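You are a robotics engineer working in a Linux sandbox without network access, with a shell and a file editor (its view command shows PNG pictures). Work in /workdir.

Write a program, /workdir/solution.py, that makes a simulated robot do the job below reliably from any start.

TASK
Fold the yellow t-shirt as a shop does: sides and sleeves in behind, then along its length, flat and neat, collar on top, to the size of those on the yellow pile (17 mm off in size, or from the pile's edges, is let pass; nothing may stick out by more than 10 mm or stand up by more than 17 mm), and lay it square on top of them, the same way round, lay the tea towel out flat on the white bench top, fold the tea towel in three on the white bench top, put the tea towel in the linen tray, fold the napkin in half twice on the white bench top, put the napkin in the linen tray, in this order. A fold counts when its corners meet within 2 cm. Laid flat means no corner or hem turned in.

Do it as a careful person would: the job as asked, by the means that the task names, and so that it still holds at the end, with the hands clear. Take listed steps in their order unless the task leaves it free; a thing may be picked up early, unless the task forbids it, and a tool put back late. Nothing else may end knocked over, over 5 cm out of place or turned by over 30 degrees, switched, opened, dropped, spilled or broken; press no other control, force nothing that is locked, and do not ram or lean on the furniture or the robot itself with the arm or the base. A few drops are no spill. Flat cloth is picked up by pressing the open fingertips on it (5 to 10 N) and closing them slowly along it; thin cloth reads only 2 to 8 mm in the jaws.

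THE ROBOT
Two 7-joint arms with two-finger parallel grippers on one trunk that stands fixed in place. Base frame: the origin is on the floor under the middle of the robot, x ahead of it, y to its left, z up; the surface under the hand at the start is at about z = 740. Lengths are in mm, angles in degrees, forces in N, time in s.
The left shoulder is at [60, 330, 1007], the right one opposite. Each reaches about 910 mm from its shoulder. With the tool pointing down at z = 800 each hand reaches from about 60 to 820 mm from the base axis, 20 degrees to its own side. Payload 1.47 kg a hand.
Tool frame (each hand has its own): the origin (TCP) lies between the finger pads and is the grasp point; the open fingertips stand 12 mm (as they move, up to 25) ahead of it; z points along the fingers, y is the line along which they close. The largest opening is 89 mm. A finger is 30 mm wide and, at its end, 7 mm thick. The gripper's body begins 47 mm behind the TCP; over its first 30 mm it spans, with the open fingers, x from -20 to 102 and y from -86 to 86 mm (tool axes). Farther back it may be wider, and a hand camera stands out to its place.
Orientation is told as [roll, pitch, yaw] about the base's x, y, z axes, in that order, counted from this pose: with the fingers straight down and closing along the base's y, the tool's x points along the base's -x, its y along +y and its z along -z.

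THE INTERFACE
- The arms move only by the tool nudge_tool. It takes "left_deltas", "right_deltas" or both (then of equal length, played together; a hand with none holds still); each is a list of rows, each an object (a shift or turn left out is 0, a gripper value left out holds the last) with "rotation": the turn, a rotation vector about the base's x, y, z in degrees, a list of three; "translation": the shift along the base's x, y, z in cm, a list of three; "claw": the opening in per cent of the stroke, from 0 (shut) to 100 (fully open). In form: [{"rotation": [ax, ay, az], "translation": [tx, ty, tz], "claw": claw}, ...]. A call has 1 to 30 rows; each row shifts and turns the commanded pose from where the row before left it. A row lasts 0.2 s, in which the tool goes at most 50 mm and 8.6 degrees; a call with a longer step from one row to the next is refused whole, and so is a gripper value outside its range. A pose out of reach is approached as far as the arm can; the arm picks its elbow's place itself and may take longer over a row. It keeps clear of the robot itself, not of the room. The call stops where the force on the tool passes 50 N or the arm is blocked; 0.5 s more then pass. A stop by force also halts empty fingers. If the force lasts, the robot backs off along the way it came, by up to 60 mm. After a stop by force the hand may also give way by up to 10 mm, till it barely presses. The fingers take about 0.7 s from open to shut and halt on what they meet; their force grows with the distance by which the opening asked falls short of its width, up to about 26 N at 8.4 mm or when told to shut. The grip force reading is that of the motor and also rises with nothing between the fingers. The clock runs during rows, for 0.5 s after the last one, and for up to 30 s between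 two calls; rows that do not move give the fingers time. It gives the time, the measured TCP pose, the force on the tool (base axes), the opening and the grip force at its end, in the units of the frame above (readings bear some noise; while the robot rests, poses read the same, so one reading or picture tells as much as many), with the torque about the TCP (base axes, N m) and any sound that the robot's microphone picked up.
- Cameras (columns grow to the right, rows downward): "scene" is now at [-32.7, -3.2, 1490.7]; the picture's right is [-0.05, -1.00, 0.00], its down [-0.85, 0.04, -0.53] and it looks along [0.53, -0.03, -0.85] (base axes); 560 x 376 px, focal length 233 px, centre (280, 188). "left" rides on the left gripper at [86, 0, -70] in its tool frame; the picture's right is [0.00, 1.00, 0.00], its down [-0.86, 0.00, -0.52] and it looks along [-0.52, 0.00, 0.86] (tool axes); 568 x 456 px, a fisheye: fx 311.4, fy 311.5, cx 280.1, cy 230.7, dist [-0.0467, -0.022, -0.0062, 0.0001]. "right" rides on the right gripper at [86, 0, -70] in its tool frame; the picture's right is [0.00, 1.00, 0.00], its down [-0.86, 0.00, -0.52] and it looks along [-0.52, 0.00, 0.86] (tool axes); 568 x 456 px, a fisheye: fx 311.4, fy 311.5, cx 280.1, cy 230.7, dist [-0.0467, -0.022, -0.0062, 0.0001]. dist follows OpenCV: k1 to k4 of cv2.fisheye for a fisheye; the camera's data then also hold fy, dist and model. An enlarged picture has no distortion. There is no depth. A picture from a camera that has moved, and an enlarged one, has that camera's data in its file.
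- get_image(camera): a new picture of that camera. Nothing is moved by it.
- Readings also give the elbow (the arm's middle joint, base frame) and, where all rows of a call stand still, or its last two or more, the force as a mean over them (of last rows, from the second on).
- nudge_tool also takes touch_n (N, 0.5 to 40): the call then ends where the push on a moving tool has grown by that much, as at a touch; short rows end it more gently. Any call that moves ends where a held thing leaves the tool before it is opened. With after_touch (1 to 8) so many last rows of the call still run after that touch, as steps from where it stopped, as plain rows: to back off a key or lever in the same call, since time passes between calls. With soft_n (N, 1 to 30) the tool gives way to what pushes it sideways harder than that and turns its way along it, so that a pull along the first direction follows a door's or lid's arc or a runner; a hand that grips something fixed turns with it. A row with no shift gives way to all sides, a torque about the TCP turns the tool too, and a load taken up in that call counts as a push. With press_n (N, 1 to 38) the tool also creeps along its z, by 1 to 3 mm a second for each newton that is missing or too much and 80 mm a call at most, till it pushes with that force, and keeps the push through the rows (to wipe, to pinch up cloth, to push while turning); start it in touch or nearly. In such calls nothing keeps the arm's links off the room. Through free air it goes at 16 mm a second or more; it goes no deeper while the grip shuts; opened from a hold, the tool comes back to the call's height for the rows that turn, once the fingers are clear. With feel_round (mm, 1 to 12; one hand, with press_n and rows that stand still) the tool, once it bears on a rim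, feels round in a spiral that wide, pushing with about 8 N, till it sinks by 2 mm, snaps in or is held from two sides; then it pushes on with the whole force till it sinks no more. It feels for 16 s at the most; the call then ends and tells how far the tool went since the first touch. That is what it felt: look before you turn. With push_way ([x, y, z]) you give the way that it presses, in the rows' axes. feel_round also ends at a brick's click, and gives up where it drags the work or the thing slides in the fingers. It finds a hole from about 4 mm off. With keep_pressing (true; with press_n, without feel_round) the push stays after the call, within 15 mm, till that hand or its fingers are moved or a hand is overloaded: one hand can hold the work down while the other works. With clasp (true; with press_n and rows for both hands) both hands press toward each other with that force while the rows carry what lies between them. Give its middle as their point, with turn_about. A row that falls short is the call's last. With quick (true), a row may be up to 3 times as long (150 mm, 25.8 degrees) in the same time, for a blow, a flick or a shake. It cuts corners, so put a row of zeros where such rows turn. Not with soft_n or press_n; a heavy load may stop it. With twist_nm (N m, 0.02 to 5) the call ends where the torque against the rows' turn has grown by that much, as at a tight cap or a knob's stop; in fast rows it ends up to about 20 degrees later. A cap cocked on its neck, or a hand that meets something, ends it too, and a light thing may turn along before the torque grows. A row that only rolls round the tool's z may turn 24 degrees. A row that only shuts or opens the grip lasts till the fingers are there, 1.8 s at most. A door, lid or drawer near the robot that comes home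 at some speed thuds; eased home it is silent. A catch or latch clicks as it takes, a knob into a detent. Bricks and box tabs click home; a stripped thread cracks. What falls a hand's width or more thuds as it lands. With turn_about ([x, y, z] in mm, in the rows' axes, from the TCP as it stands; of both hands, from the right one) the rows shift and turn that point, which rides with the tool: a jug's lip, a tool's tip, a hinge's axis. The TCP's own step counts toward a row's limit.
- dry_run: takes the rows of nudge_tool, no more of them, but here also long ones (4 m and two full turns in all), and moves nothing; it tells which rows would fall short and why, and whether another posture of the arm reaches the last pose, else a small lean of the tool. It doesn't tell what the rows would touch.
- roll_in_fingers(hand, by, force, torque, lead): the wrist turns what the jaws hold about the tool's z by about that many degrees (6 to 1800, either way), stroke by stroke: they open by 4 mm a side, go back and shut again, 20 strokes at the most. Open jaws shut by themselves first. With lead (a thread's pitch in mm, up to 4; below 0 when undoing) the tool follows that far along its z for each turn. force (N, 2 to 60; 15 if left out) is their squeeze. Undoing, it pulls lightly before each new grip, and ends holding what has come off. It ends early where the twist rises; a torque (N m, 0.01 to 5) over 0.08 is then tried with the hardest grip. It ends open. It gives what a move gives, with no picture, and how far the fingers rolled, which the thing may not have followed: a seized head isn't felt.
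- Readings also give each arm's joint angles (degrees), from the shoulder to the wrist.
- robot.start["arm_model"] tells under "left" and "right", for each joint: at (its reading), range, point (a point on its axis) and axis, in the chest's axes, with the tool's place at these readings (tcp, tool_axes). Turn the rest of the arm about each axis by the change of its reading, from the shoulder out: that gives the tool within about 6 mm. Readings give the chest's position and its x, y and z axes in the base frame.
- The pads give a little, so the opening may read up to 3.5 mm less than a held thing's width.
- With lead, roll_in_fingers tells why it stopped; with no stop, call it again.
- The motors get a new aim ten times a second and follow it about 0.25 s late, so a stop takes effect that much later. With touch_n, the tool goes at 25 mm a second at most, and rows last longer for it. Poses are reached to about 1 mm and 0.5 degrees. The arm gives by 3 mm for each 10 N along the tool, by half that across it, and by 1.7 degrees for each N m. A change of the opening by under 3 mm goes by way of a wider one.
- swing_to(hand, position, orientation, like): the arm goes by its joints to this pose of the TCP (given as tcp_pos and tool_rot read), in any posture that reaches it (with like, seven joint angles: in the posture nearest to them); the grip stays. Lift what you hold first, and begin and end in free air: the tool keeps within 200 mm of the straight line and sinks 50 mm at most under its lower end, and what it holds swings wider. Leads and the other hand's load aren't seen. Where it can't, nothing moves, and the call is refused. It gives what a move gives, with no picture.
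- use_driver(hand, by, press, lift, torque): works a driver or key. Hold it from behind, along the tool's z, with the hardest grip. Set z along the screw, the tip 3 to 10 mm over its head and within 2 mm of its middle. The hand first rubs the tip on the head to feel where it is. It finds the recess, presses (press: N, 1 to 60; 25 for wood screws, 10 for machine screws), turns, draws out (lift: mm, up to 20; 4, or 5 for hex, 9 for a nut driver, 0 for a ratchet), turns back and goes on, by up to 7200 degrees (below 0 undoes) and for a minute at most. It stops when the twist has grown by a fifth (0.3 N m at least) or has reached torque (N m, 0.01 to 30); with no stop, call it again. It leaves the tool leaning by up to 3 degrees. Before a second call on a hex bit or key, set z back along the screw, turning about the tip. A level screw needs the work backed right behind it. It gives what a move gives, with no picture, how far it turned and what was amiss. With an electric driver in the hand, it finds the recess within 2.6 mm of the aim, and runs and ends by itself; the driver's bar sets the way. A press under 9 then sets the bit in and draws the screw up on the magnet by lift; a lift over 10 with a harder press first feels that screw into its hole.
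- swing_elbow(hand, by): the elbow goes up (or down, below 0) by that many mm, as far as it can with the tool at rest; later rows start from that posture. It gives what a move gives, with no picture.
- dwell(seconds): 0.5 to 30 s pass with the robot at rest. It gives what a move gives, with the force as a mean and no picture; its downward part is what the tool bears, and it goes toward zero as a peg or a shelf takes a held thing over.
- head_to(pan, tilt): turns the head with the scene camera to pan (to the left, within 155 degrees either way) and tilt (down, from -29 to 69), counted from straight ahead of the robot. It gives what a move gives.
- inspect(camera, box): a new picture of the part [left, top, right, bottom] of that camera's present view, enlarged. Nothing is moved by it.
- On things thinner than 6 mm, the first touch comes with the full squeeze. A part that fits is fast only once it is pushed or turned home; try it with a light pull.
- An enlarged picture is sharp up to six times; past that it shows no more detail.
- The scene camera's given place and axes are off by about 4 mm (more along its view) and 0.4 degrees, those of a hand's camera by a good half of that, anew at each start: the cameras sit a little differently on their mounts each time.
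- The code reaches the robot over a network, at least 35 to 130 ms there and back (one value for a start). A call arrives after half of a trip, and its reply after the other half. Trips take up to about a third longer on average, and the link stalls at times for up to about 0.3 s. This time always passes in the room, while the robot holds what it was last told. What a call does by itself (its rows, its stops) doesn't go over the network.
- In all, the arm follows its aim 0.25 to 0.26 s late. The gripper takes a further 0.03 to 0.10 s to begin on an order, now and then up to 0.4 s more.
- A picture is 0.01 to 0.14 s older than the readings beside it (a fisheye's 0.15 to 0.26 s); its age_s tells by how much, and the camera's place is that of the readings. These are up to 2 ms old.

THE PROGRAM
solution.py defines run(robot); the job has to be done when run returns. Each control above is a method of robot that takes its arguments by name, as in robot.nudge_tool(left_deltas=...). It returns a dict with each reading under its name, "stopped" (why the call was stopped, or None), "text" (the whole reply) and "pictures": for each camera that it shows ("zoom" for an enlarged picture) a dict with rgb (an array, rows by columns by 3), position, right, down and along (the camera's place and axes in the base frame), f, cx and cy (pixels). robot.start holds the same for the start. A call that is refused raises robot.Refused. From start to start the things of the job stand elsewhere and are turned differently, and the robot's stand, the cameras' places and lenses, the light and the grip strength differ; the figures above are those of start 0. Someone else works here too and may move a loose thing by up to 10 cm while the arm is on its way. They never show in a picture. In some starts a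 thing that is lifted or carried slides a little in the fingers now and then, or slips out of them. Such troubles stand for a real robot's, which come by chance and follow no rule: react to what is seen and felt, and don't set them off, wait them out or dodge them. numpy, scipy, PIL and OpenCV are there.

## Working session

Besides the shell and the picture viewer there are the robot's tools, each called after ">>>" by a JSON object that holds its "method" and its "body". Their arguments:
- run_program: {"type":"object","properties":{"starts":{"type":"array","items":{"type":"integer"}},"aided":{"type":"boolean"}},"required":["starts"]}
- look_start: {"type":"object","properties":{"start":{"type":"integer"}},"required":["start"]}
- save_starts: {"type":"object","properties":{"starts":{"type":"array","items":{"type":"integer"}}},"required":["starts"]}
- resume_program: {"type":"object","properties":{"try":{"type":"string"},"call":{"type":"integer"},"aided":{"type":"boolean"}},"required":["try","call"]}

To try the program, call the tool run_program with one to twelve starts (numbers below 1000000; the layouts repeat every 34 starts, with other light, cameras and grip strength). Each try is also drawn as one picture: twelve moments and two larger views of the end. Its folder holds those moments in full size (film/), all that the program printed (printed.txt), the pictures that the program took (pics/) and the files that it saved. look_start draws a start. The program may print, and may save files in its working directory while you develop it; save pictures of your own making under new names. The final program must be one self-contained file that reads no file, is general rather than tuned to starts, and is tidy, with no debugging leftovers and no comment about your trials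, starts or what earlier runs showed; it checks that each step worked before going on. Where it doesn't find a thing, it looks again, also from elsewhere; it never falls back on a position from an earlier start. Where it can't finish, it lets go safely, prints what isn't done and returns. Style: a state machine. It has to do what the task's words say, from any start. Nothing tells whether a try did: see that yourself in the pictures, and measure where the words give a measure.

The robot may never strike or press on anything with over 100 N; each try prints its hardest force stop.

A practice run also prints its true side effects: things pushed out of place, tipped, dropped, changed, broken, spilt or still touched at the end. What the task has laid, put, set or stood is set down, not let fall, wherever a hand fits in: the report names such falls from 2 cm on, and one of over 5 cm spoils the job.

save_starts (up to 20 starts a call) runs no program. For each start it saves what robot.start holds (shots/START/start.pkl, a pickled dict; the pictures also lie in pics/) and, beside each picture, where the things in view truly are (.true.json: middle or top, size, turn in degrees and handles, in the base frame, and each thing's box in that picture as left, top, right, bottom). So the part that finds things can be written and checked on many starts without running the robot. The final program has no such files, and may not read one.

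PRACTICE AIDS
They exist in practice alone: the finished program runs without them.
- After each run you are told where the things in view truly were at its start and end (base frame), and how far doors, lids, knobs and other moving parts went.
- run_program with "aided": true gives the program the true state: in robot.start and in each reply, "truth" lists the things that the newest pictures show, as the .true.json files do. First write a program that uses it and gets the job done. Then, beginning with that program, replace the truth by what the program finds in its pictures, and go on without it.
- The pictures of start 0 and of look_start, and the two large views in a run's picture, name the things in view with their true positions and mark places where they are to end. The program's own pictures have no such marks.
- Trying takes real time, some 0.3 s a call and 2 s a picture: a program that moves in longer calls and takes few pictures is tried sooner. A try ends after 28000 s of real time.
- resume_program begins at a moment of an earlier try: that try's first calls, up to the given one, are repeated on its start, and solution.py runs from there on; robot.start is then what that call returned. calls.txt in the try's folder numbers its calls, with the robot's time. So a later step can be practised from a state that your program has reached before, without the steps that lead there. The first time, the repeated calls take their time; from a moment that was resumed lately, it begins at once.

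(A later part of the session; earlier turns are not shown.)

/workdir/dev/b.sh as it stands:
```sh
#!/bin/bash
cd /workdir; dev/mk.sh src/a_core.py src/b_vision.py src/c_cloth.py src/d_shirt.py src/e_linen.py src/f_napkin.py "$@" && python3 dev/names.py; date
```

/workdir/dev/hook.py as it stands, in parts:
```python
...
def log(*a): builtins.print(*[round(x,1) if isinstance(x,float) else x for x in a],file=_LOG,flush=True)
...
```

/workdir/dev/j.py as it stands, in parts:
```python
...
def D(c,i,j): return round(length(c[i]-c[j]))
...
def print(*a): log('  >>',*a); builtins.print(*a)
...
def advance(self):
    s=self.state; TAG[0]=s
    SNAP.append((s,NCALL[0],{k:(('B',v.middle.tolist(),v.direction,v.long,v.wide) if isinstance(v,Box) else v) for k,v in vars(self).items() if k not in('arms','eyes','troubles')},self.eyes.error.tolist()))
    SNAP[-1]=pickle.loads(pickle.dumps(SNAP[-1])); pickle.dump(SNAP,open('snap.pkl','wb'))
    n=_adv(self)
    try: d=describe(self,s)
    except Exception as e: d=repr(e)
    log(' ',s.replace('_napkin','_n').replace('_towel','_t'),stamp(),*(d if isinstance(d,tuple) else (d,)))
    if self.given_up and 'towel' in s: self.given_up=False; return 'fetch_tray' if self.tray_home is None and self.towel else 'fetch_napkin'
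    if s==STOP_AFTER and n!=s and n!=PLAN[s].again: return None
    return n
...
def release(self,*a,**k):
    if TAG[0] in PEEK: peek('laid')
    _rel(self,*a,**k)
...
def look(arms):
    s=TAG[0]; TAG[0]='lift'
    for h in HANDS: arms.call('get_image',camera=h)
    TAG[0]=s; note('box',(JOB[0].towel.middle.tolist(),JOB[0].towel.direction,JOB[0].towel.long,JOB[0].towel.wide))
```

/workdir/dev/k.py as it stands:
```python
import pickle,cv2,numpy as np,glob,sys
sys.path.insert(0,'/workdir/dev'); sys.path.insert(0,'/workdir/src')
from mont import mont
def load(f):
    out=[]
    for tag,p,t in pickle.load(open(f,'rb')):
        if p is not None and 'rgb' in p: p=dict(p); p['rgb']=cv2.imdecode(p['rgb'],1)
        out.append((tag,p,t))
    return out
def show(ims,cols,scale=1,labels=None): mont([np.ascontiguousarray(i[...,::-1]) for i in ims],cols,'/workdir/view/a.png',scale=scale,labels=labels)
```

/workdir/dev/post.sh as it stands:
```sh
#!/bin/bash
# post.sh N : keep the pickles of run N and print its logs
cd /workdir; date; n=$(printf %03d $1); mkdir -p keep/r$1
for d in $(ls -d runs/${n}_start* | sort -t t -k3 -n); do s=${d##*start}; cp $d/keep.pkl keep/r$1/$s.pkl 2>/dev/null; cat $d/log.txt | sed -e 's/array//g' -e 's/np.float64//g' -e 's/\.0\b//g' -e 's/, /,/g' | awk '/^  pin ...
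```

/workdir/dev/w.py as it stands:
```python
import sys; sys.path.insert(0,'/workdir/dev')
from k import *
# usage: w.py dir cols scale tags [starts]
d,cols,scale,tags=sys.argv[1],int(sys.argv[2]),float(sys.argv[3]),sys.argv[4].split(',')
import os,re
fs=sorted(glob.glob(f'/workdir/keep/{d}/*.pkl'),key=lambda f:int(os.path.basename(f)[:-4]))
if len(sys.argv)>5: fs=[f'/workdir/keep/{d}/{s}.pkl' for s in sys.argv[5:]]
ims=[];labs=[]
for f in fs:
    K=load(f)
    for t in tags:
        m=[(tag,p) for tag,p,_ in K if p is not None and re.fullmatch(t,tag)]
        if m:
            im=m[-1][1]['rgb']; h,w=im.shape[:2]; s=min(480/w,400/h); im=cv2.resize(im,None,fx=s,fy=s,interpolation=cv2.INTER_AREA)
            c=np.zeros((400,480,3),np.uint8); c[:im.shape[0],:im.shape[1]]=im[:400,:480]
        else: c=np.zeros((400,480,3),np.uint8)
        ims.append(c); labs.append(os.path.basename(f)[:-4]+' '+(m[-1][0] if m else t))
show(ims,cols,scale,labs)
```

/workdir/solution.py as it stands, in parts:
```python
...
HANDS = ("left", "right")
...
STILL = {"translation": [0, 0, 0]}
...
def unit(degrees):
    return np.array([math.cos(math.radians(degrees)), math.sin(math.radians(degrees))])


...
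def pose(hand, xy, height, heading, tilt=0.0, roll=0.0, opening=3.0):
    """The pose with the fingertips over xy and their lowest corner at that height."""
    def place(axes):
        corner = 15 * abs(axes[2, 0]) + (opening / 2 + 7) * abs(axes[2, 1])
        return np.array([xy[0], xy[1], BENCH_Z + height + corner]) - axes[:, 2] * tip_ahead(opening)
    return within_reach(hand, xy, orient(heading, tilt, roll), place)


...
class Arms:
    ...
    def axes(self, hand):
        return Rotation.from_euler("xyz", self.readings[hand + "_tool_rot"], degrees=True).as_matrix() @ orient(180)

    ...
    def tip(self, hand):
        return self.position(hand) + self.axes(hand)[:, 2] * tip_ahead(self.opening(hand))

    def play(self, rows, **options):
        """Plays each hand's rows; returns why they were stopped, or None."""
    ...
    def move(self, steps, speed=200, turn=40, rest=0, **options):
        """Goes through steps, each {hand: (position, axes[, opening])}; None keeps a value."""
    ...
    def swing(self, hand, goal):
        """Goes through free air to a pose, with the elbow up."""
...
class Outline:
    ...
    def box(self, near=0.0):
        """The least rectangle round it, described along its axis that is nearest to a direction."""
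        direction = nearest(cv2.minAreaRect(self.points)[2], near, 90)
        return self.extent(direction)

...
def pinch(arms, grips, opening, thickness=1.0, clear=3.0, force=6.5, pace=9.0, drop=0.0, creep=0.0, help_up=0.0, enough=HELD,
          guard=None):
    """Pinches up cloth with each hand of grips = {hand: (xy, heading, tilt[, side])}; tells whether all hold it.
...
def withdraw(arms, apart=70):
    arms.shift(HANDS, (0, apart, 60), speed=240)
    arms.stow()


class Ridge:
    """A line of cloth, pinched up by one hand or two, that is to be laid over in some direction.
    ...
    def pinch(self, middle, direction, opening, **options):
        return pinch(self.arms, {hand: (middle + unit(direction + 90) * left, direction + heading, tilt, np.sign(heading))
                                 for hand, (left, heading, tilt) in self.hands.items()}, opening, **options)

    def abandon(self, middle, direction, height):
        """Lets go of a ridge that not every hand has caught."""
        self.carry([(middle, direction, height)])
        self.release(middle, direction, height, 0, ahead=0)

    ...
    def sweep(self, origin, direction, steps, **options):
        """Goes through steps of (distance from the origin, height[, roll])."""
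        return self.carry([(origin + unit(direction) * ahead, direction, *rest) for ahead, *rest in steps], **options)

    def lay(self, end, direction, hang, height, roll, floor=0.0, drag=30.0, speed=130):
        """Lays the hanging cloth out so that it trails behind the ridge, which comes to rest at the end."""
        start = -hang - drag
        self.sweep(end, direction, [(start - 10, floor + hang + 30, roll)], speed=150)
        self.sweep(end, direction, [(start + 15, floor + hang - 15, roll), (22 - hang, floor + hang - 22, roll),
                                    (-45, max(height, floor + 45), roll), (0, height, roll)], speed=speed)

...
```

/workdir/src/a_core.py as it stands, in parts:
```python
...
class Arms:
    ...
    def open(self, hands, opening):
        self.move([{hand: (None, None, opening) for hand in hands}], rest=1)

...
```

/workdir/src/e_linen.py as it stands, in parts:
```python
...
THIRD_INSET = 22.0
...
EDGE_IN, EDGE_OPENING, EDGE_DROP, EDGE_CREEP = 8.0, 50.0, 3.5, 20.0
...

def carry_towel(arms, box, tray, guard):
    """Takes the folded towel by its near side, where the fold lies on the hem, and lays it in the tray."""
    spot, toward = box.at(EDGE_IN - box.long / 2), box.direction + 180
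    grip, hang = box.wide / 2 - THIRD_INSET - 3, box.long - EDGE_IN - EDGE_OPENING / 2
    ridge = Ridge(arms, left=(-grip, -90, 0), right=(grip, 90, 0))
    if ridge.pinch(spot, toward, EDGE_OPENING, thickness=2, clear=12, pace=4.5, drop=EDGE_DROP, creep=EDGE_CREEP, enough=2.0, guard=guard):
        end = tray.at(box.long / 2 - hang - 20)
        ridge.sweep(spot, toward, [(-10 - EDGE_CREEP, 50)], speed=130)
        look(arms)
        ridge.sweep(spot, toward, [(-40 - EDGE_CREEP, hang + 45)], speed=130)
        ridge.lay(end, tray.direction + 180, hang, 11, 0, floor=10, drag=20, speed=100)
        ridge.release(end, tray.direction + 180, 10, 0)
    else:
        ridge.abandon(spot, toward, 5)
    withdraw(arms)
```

```bash
cd /workdir; dev/post.sh 42 > view/r42.txt; grep -v "survey\|^$" view/r42.txt | grep -v "^  spread_t" | awk '/^L 10/{k=0} {if(/fetch_n/)k=1; if(/^L /)k=0; if(!k)print}' | cut -c1-200; python3 dev/w.py r42 6 0.66 'stow_towel:l,lift:l,lift:r' >/dev/null
```

```text
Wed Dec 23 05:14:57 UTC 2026
L 0 edge_in=8 p(r7.4 ) p(r3.7 ) p(l7.6 ) p(l2.2 )
  fold_t [192/852] (430,111) -3.0deg 146x295 [[-71,-140],[-69,150],[77,144],[76,-144]] top 10
  fetch_tray [219/889] (672,88) -0.2deg 210x349 p(l6 r2.3)
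  stow_t [266/1006] (672,88) -0.2deg 210x349 [[-132,-149],[-132,137],[-4,164],[58,-117]] top 36
  >> Not done: draw the napkin near; fold the napkin in half; fold the napkin in half again; put the napkin in the tray; put the tray back.
  >> Not neat: the tea towel hangs over the tray's rim.
  >> Not neat: the tea towel's folds have shifted.
L 2 edge_in=3 p(r3.5 ) p(r2.5 ) p(l5.7 ) p(l1.7 )
  fold_t [177/774] (450,62) -3.4deg 144x296 [[-70,-143],[-72,150],[38,150],[67,-130]] top 20
  fetch_tray [202/804] (684,57) -0.2deg 208x345 p(l11.2 r2.6)
  stow_t [247/904] (684,57) -0.2deg 208x345 [[-139,-165],[-147,124],[8,149],[28,-125]] top 39
  >> Not done: draw the napkin near; fold the napkin in half; fold the napkin in half again; put the napkin in the tray; put the tray back.
  >> Not neat: the tea towel hangs over the tray's rim.
L 3 edge_in=3 edge_drop=4.5 third_short=21 p(r5 ) p(r2.5 ) p(l6.7 ) p(l1.9 )
  fold_t [176/804] (454,59) 0.6deg 147x298 [[-74,-141],[-70,150],[71,142],[66,-140]] top 16
  fetch_tray [201/833] (675,64) 0.5deg 210x350 p(l2.4 r2.5)
  stow_t [246/942] (675,64) 0.5deg 210x350 [[-136,-140],[-129,148],[28,158],[52,-125]] top 36
  >> Not done: draw the napkin near; fold the napkin in half; fold the napkin in half again; put the napkin in the tray; put the tray back.
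  >> Not neat: the tea towel hangs over the tray's rim.
  >> Not neat: the tea towel's folds have shifted.
L 5 edge_in=8 p(r4.8 ) p(r2.8 ) p(l2.5 ) p(l2.1 )
  fold_t [173/773] (445,56) 1.2deg 148x297 [[-70,-142],[-69,150],[72,143],[67,-137]] top 15
  fetch_tray [200/802] (670,59) -0.1deg 209x351 p(l3.8 r2.6)
  stow_t [251/932] (670,59) -0.1deg 209x351 [[-125,-143],[-126,149],[32,163],[60,-115]] top 36
  >> Not done: draw the napkin near; fold the napkin in half; fold the napkin in half again; put the napkin in the tray; put the tray back.
  >> Not neat: the tea towel hangs over the tray's rim.
  >> Not neat: the tea towel's folds have shifted.
L 8 edge_in=3 p(r3.5 ) p(r2.6 ) p(l5 ) p(l1.7 )
  fold_t [175/807] (443,58) 0.6deg 147x297 [[-71,-142],[-69,150],[73,142],[68,-139]] top 17
  fetch_tray [199/838] (670,65) -0.1deg 206x344 p(l6.4 r2.4)
  stow_t [249/971] (670,65) -0.1deg 206x344 [[-138,-141],[-148,148],[10,158],[48,-122]] top 37
  >> Not done: draw the napkin near; fold the napkin in half; fold the napkin in half again; put the napkin in the tray; put the tray back.
  >> Not neat: the tea towel hangs over the tray's rim.
  >> Not neat: the tea towel's folds have shifted.
L 10 edge_in=3 edge_drop=4.5 third_short=21 p(r4.6 ) p(r2.4 ) p(l3 ) p(l2.3 )
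  fold_t [171/775] (467,65) 1.2deg 150x306 [[-43,-154],[-54,139],[68,142],[35,-142]] top 31
  fetch_tray [197/808] (691,59) -0.2deg 211x351 p(l0.1 r4.6) p(l0 ) p(l0 )
  >> Trying to put the tea towel in the tray: the tea towel is not in the tray.
  stow_t [269/1007] (691,59) -0.2deg 211x351 [[-276,-157],[-268,138],[-150,132],[-210,-145]] top 22 p(l1.5 r3.2) p(l1.1 ) p(l0.1 )
  >> Trying to put the tea towel in the tray: the tea towel is not in the tray.
  stow_t [328/1112] (691,59) -0.2deg 211x351 [[-288,-156],[-263,135],[-158,130],[-228,-150]] top 18
L 11 edge_in=8 p(r5.3 ) p(r2.8 ) p(l4.8 ) p(l2 )
  fold_t [172/766] (446,63) -0.3deg 147x296 [[-72,-141],[-69,149],[71,143],[65,-138]] top 17
  fetch_tray [200/801] (673,61) 0.8deg 210x349 p(l2.7 r2.6)
  stow_t [242/917] (673,61) 0.8deg 210x349 [[-69,-142],[-60,-26],[25,149],[39,-126]] top 29
  >> Not done: draw the napkin near; fold the napkin in half; fold the napkin in half again; put the napkin in the tray; put the tray back.
L 12 edge_in=3 p(r4.9 ) p(r2.9 ) p(l3.4 ) p(l1.9 )
  fold_t [181/799] (446,59) 0.3deg 146x296 [[-72,-139],[-70,152],[72,144],[66,-137]] top 17
  fetch_tray [210/835] (675,63) 0.2deg 208x346 p(l4.3 r4.6)
  stow_t [258/947] (675,63) 0.2deg 208x346 [[-131,-142],[-133,145],[7,162],[48,-117]] top 36
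  >> Not done: draw the napkin near; fold the napkin in half; fold the napkin in half again; put the napkin in the tray; put the tray back.
  >> Not neat: the tea towel hangs over the tray's rim.
L 15 edge_in=3 edge_drop=4.5 third_short=21 p(r3.9 ) p(r2.9 ) p(l3.4 ) p(l2.1 )
  fold_t [168/785] (450,60) -0.1deg 146x296 [[-70,-141],[-70,150],[70,144],[67,-138]] top 17
  fetch_tray [198/819] (668,59) 0.1deg 209x348 p(l6.4 r6.7)
  stow_t [247/931] (668,59) 0.1deg 209x348 [[-140,-144],[-137,143],[0,161],[43,-115]] top 36
  >> Not done: draw the napkin near; fold the napkin in half; fold the napkin in half again; put the napkin in the tray; put the tray back.
  >> Not neat: the tea towel hangs over the tray's rim.
L 17 edge_in=8 p(r3.9 ) p(r2.1 ) p(l7.2 ) p(l2.2 )
  fold_t [175/853] (433,61) -0.9deg 147x296 [[-71,-141],[-69,151],[71,146],[69,-139]] top 12
  fetch_tray [201/886] (670,63) 0.6deg 209x348 p(l2.8 r2.4)
  stow_t [246/992] (670,63) 0.6deg 209x348 [[-135,-145],[-127,142],[42,157],[62,-128]] top 36
  >> Not done: draw the napkin near; fold the napkin in half; fold the napkin in half again; put the napkin in the tray; put the tray back.
  >> Not neat: the tea towel hangs over the tray's rim.
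  >> Not neat: the tea towel's folds have shifted.
L 26 edge_in=3 p(r4.7 ) p(r2.6 ) p(l6 ) p(l2 )
  fold_t [175/821] (447,57) 1.5deg 147x296 [[-71,-141],[-70,149],[71,142],[65,-142]] top 15
  fetch_tray [205/854] (669,66) -0.1deg 209x348 p(l2.3 r5.2)
  stow_t [250/971] (669,66) -0.1deg 209x348 [[-139,-149],[-139,140],[47,143],[48,-142]] top 37
  >> Not done: draw the napkin near; fold the napkin in half; fold the napkin in half again; put the napkin in the tray; put the tray back.
  >> Not neat: the tea towel hangs over the tray's rim.
  >> Not neat: the tea towel's folds have shifted.
L 29 edge_in=3 edge_drop=4.5 third_short=21 p(r4.9 ) p(r2.2 ) p(l4.4 ) p(l2.1 )
  fold_t [176/810] (441,61) 0.8deg 147x297 [[-71,-142],[-70,150],[74,145],[72,-146]] top 13
  fetch_tray [204/846] (672,60) 0.2deg 210x350
  STOP [219/873] stow_towel nudge_tool stopped in row 13 (left hand): the force on the tool passed its limit at 54 N (the readings are from after the stop); the commande p(l2.4 r2.1)
  stow_t [250/965] (672,60) 0.2deg 210x350 [[-138,-144],[-130,141],[50,143],[47,-148]] top 37
  >> Not done: draw the napkin near; fold the napkin in half; fold the napkin in half again; put the napkin in the tray; put the tray back.
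  >> Not neat: the tea towel hangs over the tray's rim.
  >> Not neat: the tea towel's folds have shifted.
```

View /workdir/view/a.png

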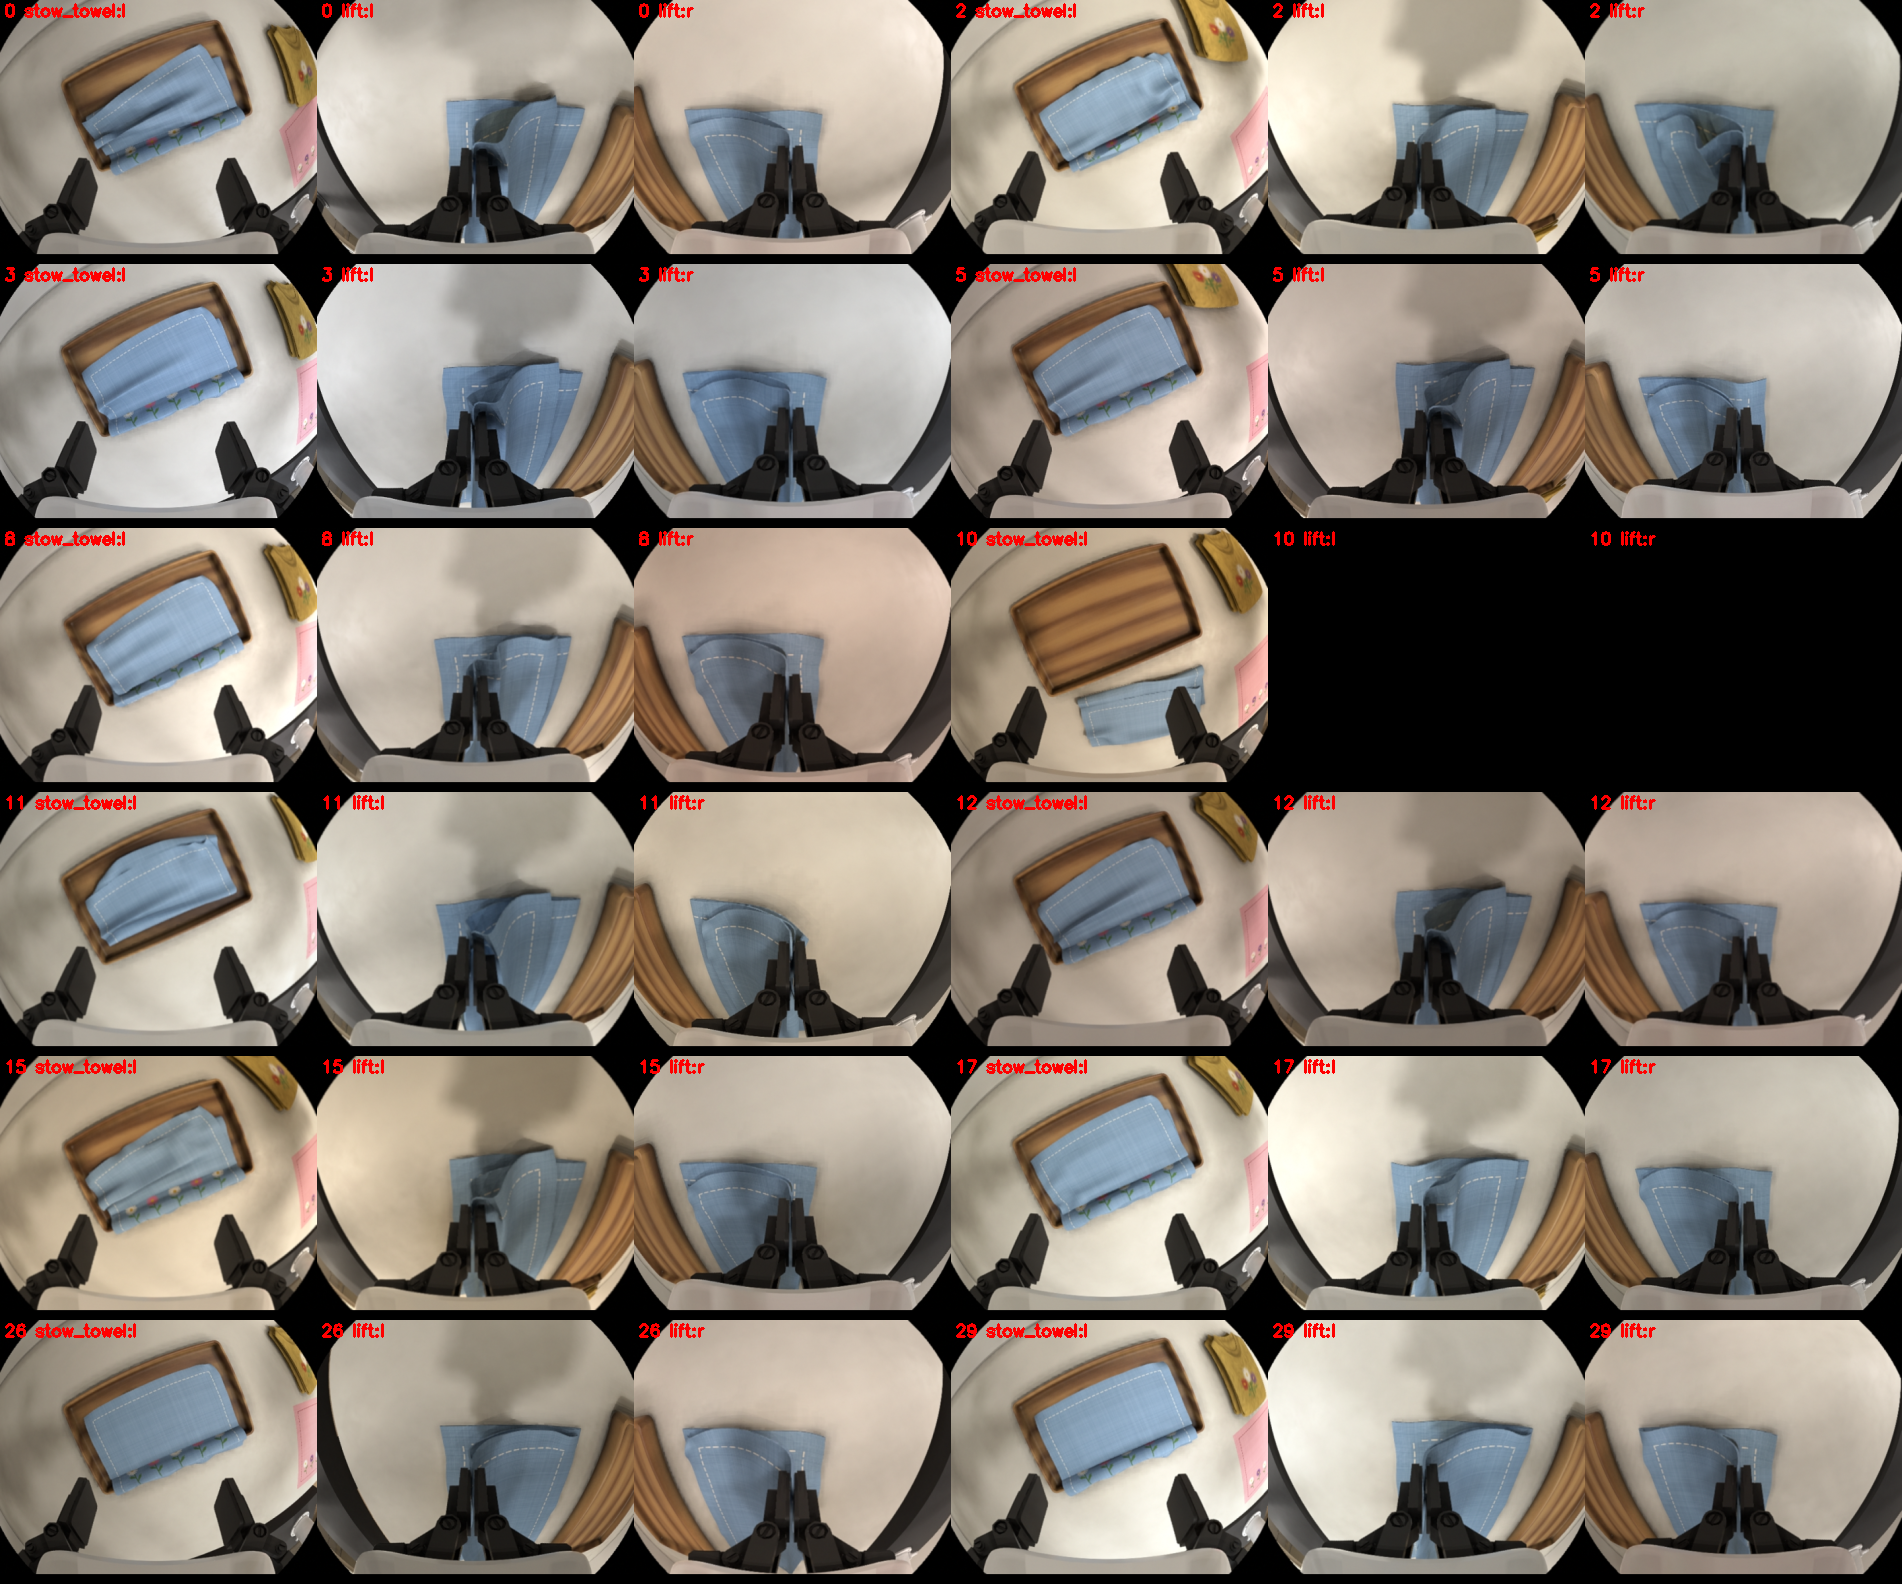

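```bash
cd /workdir; for f in $(grep -l -i "edge_" runs/0[23]*/log.txt runs/040*/log.txt 2>/dev/null); do echo -n "$(echo $f | cut -c6-16) "; grep -o -i "edge_[a-z]*=[-0-9.]*" $f | sed 's/edge_//' | tr '\n' ' '; awk '/fetch_tray/{k=1} k&&/pinch /{printf "p(%s %s) ",$3,$4} k&&/fold_t /{}  k&&/stow_t /{print substr($0,index($0,"[["),70); exit}' $f | sed 's/, /,/g'; done 2>/dev/null | cut -c1-190; echo; grep -n "EDGE_" keep/src_r35/e_linen.py keep/src_r39/e_linen.py | head; grep -h "STOP" runs/042_start29/log.txt; grep -n "" runs/042_start29/calls.txt | awk -F: '$1>108 && $1<118' | cut -c1-260
```

```text
026_start11 in=10 op=44 026_start15 roll=25 026_start17 in=14 op=64 026_start2/ in=14 op=52 026_start3/ roll=20 026_start5/ in=26 op=76 026_start8/ roll=-15 028_start10 in=12 op=48 drop=5 02
040_start0/ in=8 op=50 p(l8.6 r7.2) [[-70,-145],[-52,150],[95,139],[81,-138]] top 24
040_start1/ in=8 op=50 creep=20 p(l4.6 r3.6) [[-62,-163],[-88,129],[88,129],[99,-153]] top 20
040_start13 in=8 op=50 p(l8.3 r3.5) [[-68,-145],[-51,151],[96,144],[80,-134]] top 24
040_start18 in=8 op=50 creep=20 p(l7.6 r10.7) [[-48,-156],[-66,137],[89,144],[98,-138]] top 30
040_start21 in=14 op=62 creep=26 p(l6.6 r5.8) [[-61,-155],[-60,143],[86,145],[86,-133]] top 42
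040_start24 in=8 op=50 p(l8.5 r3.3) [[-67,-145],[-52,151],[99,141],[94,-140]] top 25
040_start28 in=8 op=50 creep=20 p(l8.1 r7.1) [[-66,-142],[-52,152],[92,148],[100,-136]] top 25
040_start31 in=14 op=62 creep=26 p(l9.3 r11.0) [[-65,-150],[-70,142],[98,121],[86,-159]] top 25
040_start4/ in=14 op=62 creep=26 p(l9.5 r12.4) [[-176,-13],[-55,167],[83,147],[82,-135]] top 54
040_start6/ in=8 op=50 p(l2.3 r4.3) p(l13.4 ) [[-47,-168],[-140,59],[88,149],[87,-131]] top 53
040_start7/ in=8 op=50 creep=20 p(l4.3 r8.7) [[-53,-153],[-66,139],[81,143],[91,-140]] top 27
040_start9/ in=14 op=62 creep=26 p(l6.7 r7.9) [[-64,-161],[-83,136],[63,150],[77,-134]] top 30

keep/src_r35/e_linen.py:12:EDGE_IN, EDGE_OPENING, EDGE_DROP, EDGE_FORCE = 14.0, 68.0, 3.5, 6.5
keep/src_r35/e_linen.py:131:    spot, hang = box.at(box.long / 2 - EDGE_IN), box.long - EDGE_IN - EDGE_OPENING / 2
keep/src_r35/e_linen.py:134:    if ridge.pinch(spot, box.direction, EDGE_OPENING, thickness=2, clear=10, force=EDGE_FORCE, pace=4.5, drop=EDGE_DROP,
keep/src_r39/e_linen.py:12:EDGE_IN, EDGE_OPENING, EDGE_DROP, EDGE_FORCE = 14.0, 68.0, 3.5, 6.5
keep/src_r39/e_linen.py:131:    spot, hang = box.at(box.long / 2 - EDGE_IN), box.long - EDGE_IN - EDGE_OPENING / 2
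keep/src_r39/e_linen.py:134:    if ridge.pinch(spot, box.direction, EDGE_OPENING, thickness=2, clear=10, force=EDGE_FORCE, pace=4.5, drop=EDGE_DROP,
  STOP [219/873] stow_towel nudge_tool stopped in row 13 (left hand): the force on the tool passed its limit at 54 N (the readings are from after the stop); the commande
109:109 205.9 s get_image
110:110 209.1 s swing_to
111:111 212.9 s swing_to
112:112 214.1 s nudge_tool
113:113 214.2 s get_image
114:114 215.8 s nudge_tool
115:115 219.0 s nudge_tool
116:116 222.4 s nudge_tool
117:117 224.2 s nudge_tool
```

```bash
cd /workdir; for n in 028 029 030 031 032 033 034 035 036 037 038 039; do for f in runs/${n}_*/log.txt; do a=$(grep -o -i "\(edge_\)\?\(in\|op\|drop\|force\|creep\)=[-0-9.]*" $f | sed 's/edge_//' | tr '\n' ' '); b=$(awk '/fetch_tray|tray /{k=1} k&&/pinch /{printf "p(%s %s) ",$3,$4} k&&/stow_t|carr|TOWEL/{print substr($0,index($0,"[["),70); exit}' $f | sed 's/, /,/g' | cut -c1-130); case "$a" in *drop*|*force*) echo "$(echo $f | cut -c6-16) $a $b";; esac; done; done 2>/dev/null | head -50; echo; cat runs/028_start10/log.txt | cut -c1-200 | tail -22
```

```text
028_start10 in=12 op=48 drop=5 op=60  p(l0.2 r0.0) p(l0.0 r0.0) p(l0.0 r2.0) 
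028_start11 op=78 drop=4  p(l0.2 r0.0) p(l0.1 r0.7) p(l0.0 ) 
028_start12 drop=5 op=60  p(l0.1 r0.0) p(l1.0 r2.1) 
028_start2/ drop=2.5 drop=0 op=60  p(l0.1 r0.0) p(l1.4 r1.4) p(l2.6 ) p(l1.8 ) 
028_start29 in=28 op=80 drop=5 op=48 in=0 op=40  
028_start3/ drop=5 in=4 op=36  p(l0.0 r0.1) p(l0.1 r1.7) p(l1.5 ) p(l1.7 ) p(l1.4 ) 
028_start5/ drop=7 op=50  p(l0.1 r0.0) p(l0.0 r0.0) p(l1.6 r1.4) p(l2.2 ) p(l2.5 ) 
030_start11 op=42 drop=4.5  
030_start15 op=70 in=18 op=34 drop=4.5  
030_start17 drop=1.5  
030_start26 in=32 op=48 drop=4.5  
032_start10 force=1.2  
032_start12 force=3  

L 10 edge_in=12 edge_op=48 edge_drop=5 quarter_at=28 quarter_tilt=0 quarter_drag=40 half_op=60
  pinch [42/174] r4.1
 lane 60 home (678,526) 68.9deg 211x350
  pinch [74/471] r2.0
  pinch [90/526] l3.8
  pinch [118/616] l2.0
 flat (570,62) 0.6deg 441x290 [-1, 6, 7, 6] sides [294, 441, 280, 438] top 12 0.98
  pinch [159/703] l2.5 r2.5
  SHORT [169/741] flat far as the arm can: row 2 (row 2: joint 1, 5 at its end (1 is at the shoulder); short by 31.0 mm and 1.0 degrees) right_tcp_pos: [329.3, -62.8, 924.0] right_tool_rot: [-15.3, -0
 three (422,59) 1.0deg 152x295 slid 3 DCBA [[-61, -147], [-69, 145], [72, 145], [63, -136]] top 29
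 parked True (670,60) -0.2deg 211x350 err [0, 0]
  pinch [221/850] l6.8 r6.2
  STOP [223/858] carry nudge_tool stopped in row 3 (left hand): the held thing left the tool; the commanded pose is now the measured one
 tray False DCBA [[-35, -168], [-182, -49], [-105, 67], [92, -124]] top 60 0.29
 slid (395,-53) -4.1deg 264x263
  pinch [283/1009] l0.2 r0.0
  pinch [295/1045] l0.0 r0.0
  pinch [313/1121] l0.0 r2.0
 half failed
EXC [335/1158] Failed('the linen tray is not in sight') ['File "solution.py", line 1051, in guarded', 'File "solution.py", line 1099, in job', 'File "solution.py", line 904, in find_tray', 'raise Fail
```

```bash
cd /workdir; cat > dev/zf.py <<'E'
import sys,re,pickle,glob,os; import numpy as np
u=lambda d:np.array([np.cos(np.radians(d)),np.sin(np.radians(d))])
for run,at,skew in [(int(a.split(',')[0]),float(a.split(',')[1]),float(a.split(',')[2])) for a in sys.argv[1:]]:
  for d in sorted(glob.glob(f'runs/{run:03d}_start*')):
    s=d.split('start')[-1]; L=open(d+'/log.txt').read().split('\n')
    i=[k for k,l in enumerate(L) if l.startswith('  fold_t')]
    if not i: continue
    i=i[0]; sp=[k for k in range(i) if L[k].startswith('  spread_t')][-1]
    m=re.search(r'\((-?\d+),(-?\d+)\) (-?[\d.]+)deg (\d+)x(\d+)',L[sp]); x,y,a,lo,wi=map(float,m.groups())
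    K=pickle.load(open(d+'/keep.pkl','rb')); tr=[t for tag,p,t in K if tag=='spread_towel:sz'][-1]
    c=np.array([t for t in tr if t['name']=='tea towel'][0]['own_corners'])[:,:2]
    mid=np.array([x,y])+u(a)*(at-lo/2); g=wi/2-22
    near=c[np.argsort(c[:,0])[:2]]; near=near[np.argsort(near[:,1])]; far=c[np.argsort(c[:,0])[2:]]; far=far[np.argsort(far[:,1])]
    e=near[1]-near[0]; e/=np.linalg.norm(e); n=np.array([e[1],-e[0]])
    out=[]
    for k,sg in((1,1),(0,-1)):
        p=mid+u(a+skew+90)*g*sg; ed=far[k]-near[k]; ln=np.linalg.norm(ed); ed/=ln
        out.append(f"{(p-near[0])@n:.0f}/{-sg*((p-near[k])@np.array([-ed[1],ed[0]])):.0f}/{ln:.0f}")
    print(run,s,'L',out[0],'R',out[1],' '.join(l.split('] ')[-1] for l in L[sp:i] if 'pinch' in l),L[i][L[i].index('[['):].replace(' ',''))
E
python3 dev/zf.py 40,298,0 41,292,0 42,298,0.9; python3 dev/w.py r42 4 0.9 'spread_towel:sz,fold_towel:sz' 2 10 3 17 > /dev/null
```

```text
40 0 L 296/23/432 R 295/17/439 l2.6 r2.1 19 [2.6, 2.1] [[-68,-141],[-69,151],[73,147],[72,-142]]top13
40 1 L 301/23/429 R 294/16/432 l2.5 r2.6 19 [2.5, 2.6] [[-69,-141],[-72,151],[36,153],[67,-129]]top20
40 13 L 299/19/438 R 294/19/436 l2.4 r2.4 20 [2.4, 2.4] [[-73,-141],[-69,150],[74,144],[69,-142]]top12
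40 18 L 299/20/432 R 293/20/429 l2.3 r2.3 19 [2.3, 2.3] [[-69,-140],[-67,151],[74,144],[75,-144]]top11
40 21 L 297/22/431 R 296/13/437 l2.3 r2.2 20 [2.3, 2.2] [[-69,-142],[-68,150],[72,143],[67,-138]]top15
40 24 L 298/19/438 R 293/21/436 l2.5 r2.6 20 [2.5, 2.6] [[-70,-142],[-68,148],[74,143],[68,-144]]top13
40 28 L 297/19/426 R 294/16/435 l2.5 r2.5 19 [2.5, 2.5] [[-70,-142],[-68,147],[71,143],[65,-139]]top15
40 31 L 298/16/427 R 296/19/440 l2.6 r2.2 19 [2.6, 2.2] [[-70,-139],[-65,150],[75,139],[72,-144]]top13
40 4 L 299/22/437 R 296/15/437 l2.2 r2.3 19 [2.2, 2.3] [[-70,-142],[-70,152],[72,142],[67,-139]]top13
40 6 L 301/21/441 R 299/8/435 l2.8 r2.7 22 [2.8, 2.7] [[-71,-143],[-73,151],[71,148],[67,-130]]top17
40 7 L 297/21/437 R 294/17/437 l2.2 r2.3 19 [2.2, 2.3] [[-70,-140],[-67,151],[77,143],[69,-141]]top13
40 9 L 301/20/437 R 297/17/440 l2.5 r2.8 20 [2.5, 2.8] [[-72,-144],[-72,147],[36,152],[74,-131]]top20
41 0 L 293/20/435 R 290/19/438 l2.7 r2.2 [[-69,-144],[-69,147],[50,151],[72,-138]]top20
41 10 L 294/21/427 R 291/15/436 l5.2 r2.4 [[-59,-153],[-66,139],[44,155],[75,-125]]top24
41 12 L 292/20/432 R 290/13/434 l2.6 r2.5 [[-76,-140],[-68,151],[70,142],[65,-137]]top17
41 15 L 292/21/431 R 290/15/436 l2.4 r2.6 [[-59,-149],[-69,140],[54,153],[81,-128]]top22
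41 19 L 293/20/433 R 288/17/432 l2.3 r2.7 [[-59,-152],[-59,140],[42,158],[75,-124]]top21
41 2 L 292/19/425 R 289/13/435 l2.4 r2.4 [[-59,-150],[-71,139],[52,151],[77,-129]]top22
41 22 L 293/19/434 R 288/17/432 l2.8 r2.5 [[-60,-149],[-67,139],[53,152],[79,-130]]top21
41 29 L 289/20/438 R 284/20/435 l2.4 r2.8 [[-49,-143],[-49,148],[66,144],[55,-142]]top28
41 3 L 294/20/426 R 292/14/436 l2.2 r6.4 [[-63,-145],[-62,146],[67,140],[40,-117]]top37
41 33 L 289/22/434 R 286/19/438 l2.3 r2.8 [[-61,-153],[-67,139],[59,155],[83,-132]]top21
41 8 L 292/21/430 R 290/17/433 l2.5 r6.7 [[-58,-150],[-66,143],[59,146],[60,-135]]top26
42 0 L 296/21/439 R 296/19/436 l2.4 r2.4 [[-71,-140],[-69,150],[77,144],[76,-144]]top10
42 10 L 294/19/424 R 297/16/432 l2.2 r3.2 [[-43,-154],[-54,139],[68,142],[35,-142]]top31
42 11 L 297/20/432 R 296/16/433 l2.4 r2.4 [[-72,-141],[-69,149],[71,143],[65,-138]]top17
42 12 L 298/22/432 R 297/16/434 l2.2 r2.4 [[-72,-139],[-70,152],[72,144],[66,-137]]top17
42 15 L 297/23/427 R 297/15/434 l2.5 r2.3 [[-70,-141],[-70,150],[70,144],[67,-138]]top17
42 17 L 296/23/433 R 296/17/435 l2.5 r2.6 [[-71,-141],[-69,151],[71,146],[69,-139]]top12
42 2 L 301/22/434 R 298/15/435 l2.3 r2.2 [[-70,-143],[-72,150],[38,150],[67,-130]]top20
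42 26 L 297/19/427 R 296/18/435 l2.6 r2.5 [[-71,-141],[-70,149],[71,142],[65,-142]]top15
42 29 L 296/20/438 R 294/20/427 l2.2 r2.4 [[-71,-142],[-70,150],[74,145],[72,-146]]top13
42 3 L 299/19/434 R 297/17/433 l2.3 r2.2 [[-74,-141],[-70,150],[71,142],[66,-140]]top16
42 5 L 296/20/432 R 295/15/434 l2.4 r2.3 [[-70,-142],[-69,150],[72,143],[67,-137]]top15
42 8 L 298/20/434 R 296/17/433 l2.4 r2.3 [[-71,-142],[-69,150],[73,142],[68,-139]]top17
```

View /workdir/view/a.png

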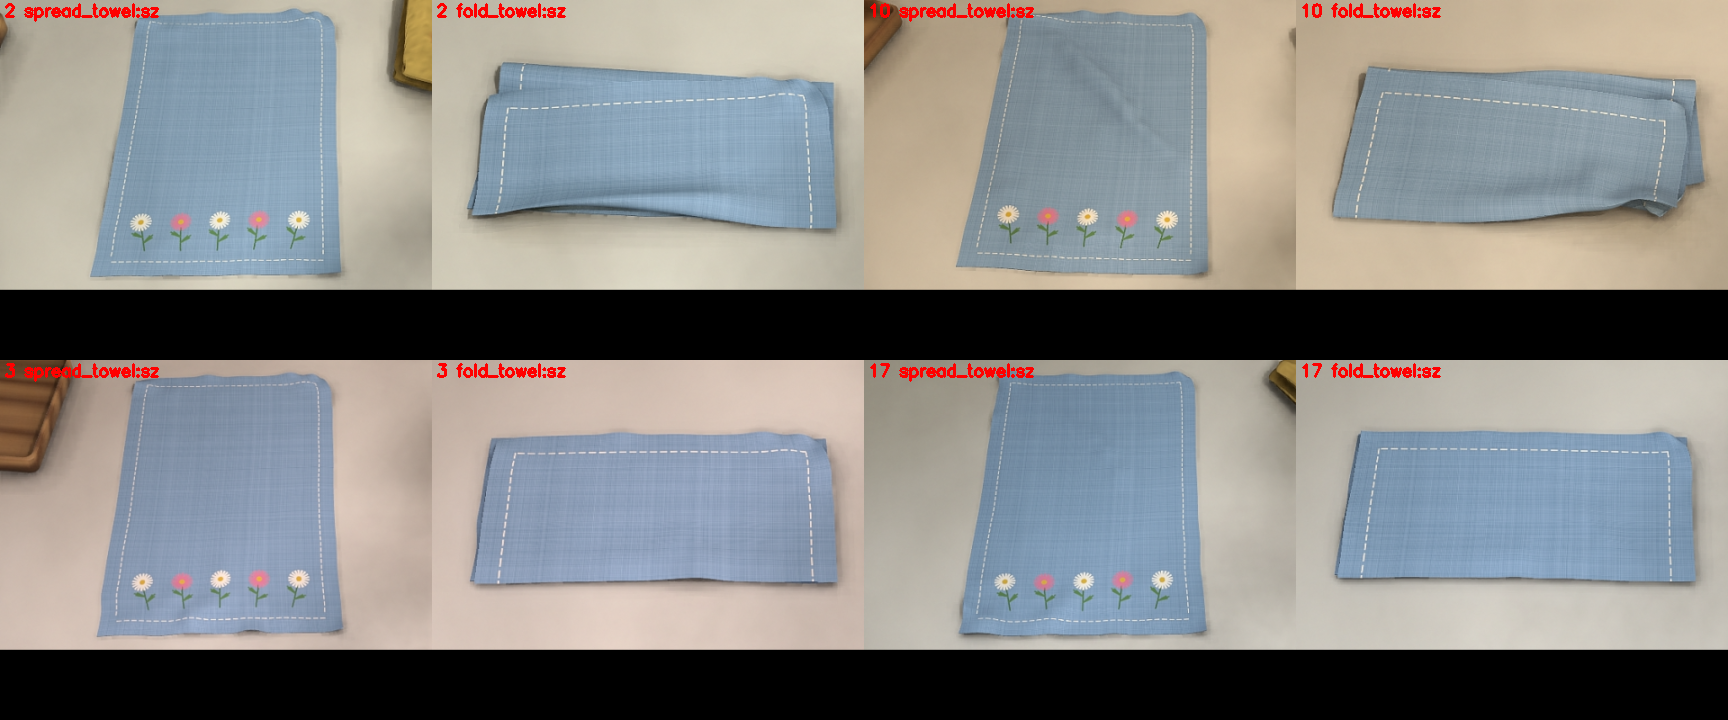

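```bash
cd /workdir; python3 - <<'E'
e='src/e_linen.py'
s=open(e).read(); i=s.index("def carry_towel")
s=s[:i]+'''def carry_towel(arms, box, tray, guard):
    """Takes the folded towel by its far fold, which holds all layers, and lays it in the tray."""
    spot, hang = box.at(box.long / 2 - EDGE_IN), box.long - EDGE_IN - EDGE_OPENING / 2
    grip = box.wide / 2 - THIRD_INSET - 3
    ridge = Ridge(arms, left=(grip, 90, 0), right=(-grip, -90, 0))
    drop = probe(arms, ridge, spot, box.direction)
    if ridge.pinch(spot, box.direction, EDGE_OPENING, thickness=2, clear=10, pace=4.5, drop=drop, creep=EDGE_CREEP, enough=2.0,
                   guard=guard):
        end = tray.at(hang + 20 - box.long / 2)
        ridge.sweep(spot, box.direction, [(-10 - EDGE_CREEP, 50)], speed=130)
        look(arms)
        ridge.sweep(spot, box.direction, [(-40 - EDGE_CREEP, hang + 45)], speed=130)
        ridge.lay(end, tray.direction, hang, 11, 0, floor=10, drag=20, speed=100)
        ridge.release(end, tray.direction, 10, 0)
    else:
        ridge.abandon(spot, box.direction, 5)
    withdraw(arms)


'''
open(e,'w').write(s)
s=open('dev/j.py').read()
s=s.replace("    if self.given_up and 'towel' in s:","    if STOP_AFTER=='stow_towel' and (self.given_up or s==STOP_AFTER): return None\n    if self.given_up and 'towel' in s:")
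s+='''
def probe(arms,ridge,spot,direction):
    def at(drop,h): return {hand:(*pose(hand,spot+unit(direction+90)*left,h,direction+hd,0,np.sign(hd)*math.degrees(math.asin(drop/(EDGE_OPENING+7))),EDGE_OPENING),EDGE_OPENING) for hand,(left,hd,_) in ridge.hands.items()}
    for hand,g in at(3,70).items(): arms.swing(hand,g)
    arms.move([at(3,70)],rest=2); arms.move([at(3,12)],rest=3)
    zero={h:arms.readings[h+'_moment'][1] for h in HANDS}; D=(2.0,3.5,5.0,6.5,8.0); M=[]
    for drop in D:
        arms.move([at(drop,max(0,6.5-drop)+1)],rest=1); arms.play({h:[STILL]*7 for h in HANDS},press_n=6.5)
        M.append([arms.readings[h+'_moment'][1]-zero[h] for h in HANDS])
        log('    probe',drop,*[f"{h[0]} M{M[-1][i]:.2f} F{arms.readings[h+'_ft_force'][2]:.1f} z{arms.tip(h)[2]-740:.1f} r{math.degrees(math.asin(arms.axes(h)[0,2])):.1f}" for i,h in enumerate(HANDS)])
    m=np.mean(M,1); k=next((i for i in range(1,5) if m[i]<0),4)
    bal=D[k-1]+1.5*np.clip(m[k-1]/max(m[k-1]-m[k],1e-3),0,1); drop=float(np.clip(bal+EXTRA,4.5,8)); log('    balance %.1f use %.1f'%(bal,drop))
    arms.move([at(drop,30)]); return drop
'''
open('dev/j.py','w').write(s)
E
cat > dev/var.py <<'E'
MODE='linen'; STOP_AFTER='stow_towel'; PEEK=()
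S=[dict(EXTRA=0.2),dict(EXTRA=1.2)]
VARIANTS={L:S[i%2] for i,L in enumerate([0,2,3,5,8,10,11,12,15,17,26,29])}
E
dev/b.sh src/g_job.py dev/hook.py dev/j.py dev/var.py; sed -n 20,37p dev/mock.py; cp solution.py keep/sol43.py
```

```text
built
undefined EXTRA in probe
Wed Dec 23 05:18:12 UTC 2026
            if d>645: s.warn('reach',h,s.p[h].round(),round(d))
            wr=s.G['bearing'](s.p[h]-s.R[h][:,2]*150-s.G['SHOULDER'][h]); j=(s.G['SIDE'][h]*(s.G['roll_pitch_yaw'](s.R[h])[2]-wr))%360-180
            if abs(j)>160: s.warn('j7',h,s.p[h].round(),round(j))
            if np.linalg.norm((s.p[h]-s.R[h][:,2]*200-s.G['SHOULDER'][h])[:2])<230: s.warn('near',h,s.p[h].round())
    def swing_to(s,hand,position,orientation,like=None):
        s.p[hand]=np.array(position); s.R[hand]=R.from_euler('xyz',orientation,degrees=True).as_matrix()@s.G['orient'](180); s.clock+=2.5; s.chk(); return s.rd()
    def nudge_tool(s,**k):
        rows={h:k[h+'_deltas'] for h in s.p if h+'_deltas' in k}; n={len(v) for v in rows.values()}; assert len(n)==1 and 1<=min(n)<=30
        for i in range(min(n)):
            for h,v in rows.items():
                t=np.array(v[i].get('translation',[0,0,0]))*10.; a=np.array(v[i].get('rotation',[0,0,0]),float)
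                assert np.linalg.norm(t)<=50.01 and np.linalg.norm(a)<=8.6,(t,a)
                s.p[h]=s.p[h]+t; s.R[h]=R.from_rotvec(a,degrees=True).as_matrix()@s.R[h]
                if 'claw' in v[i]: s.w[h]=max(v[i]['claw']*.89,s.width if v[i]['claw']==0 else 0)
            s.clock+=.2; s.chk()
        s.clock+=.5; return s.rd()
    def head_to(s,**k): return s.rd()
    def dwell(s,**k): return s.rd()
```

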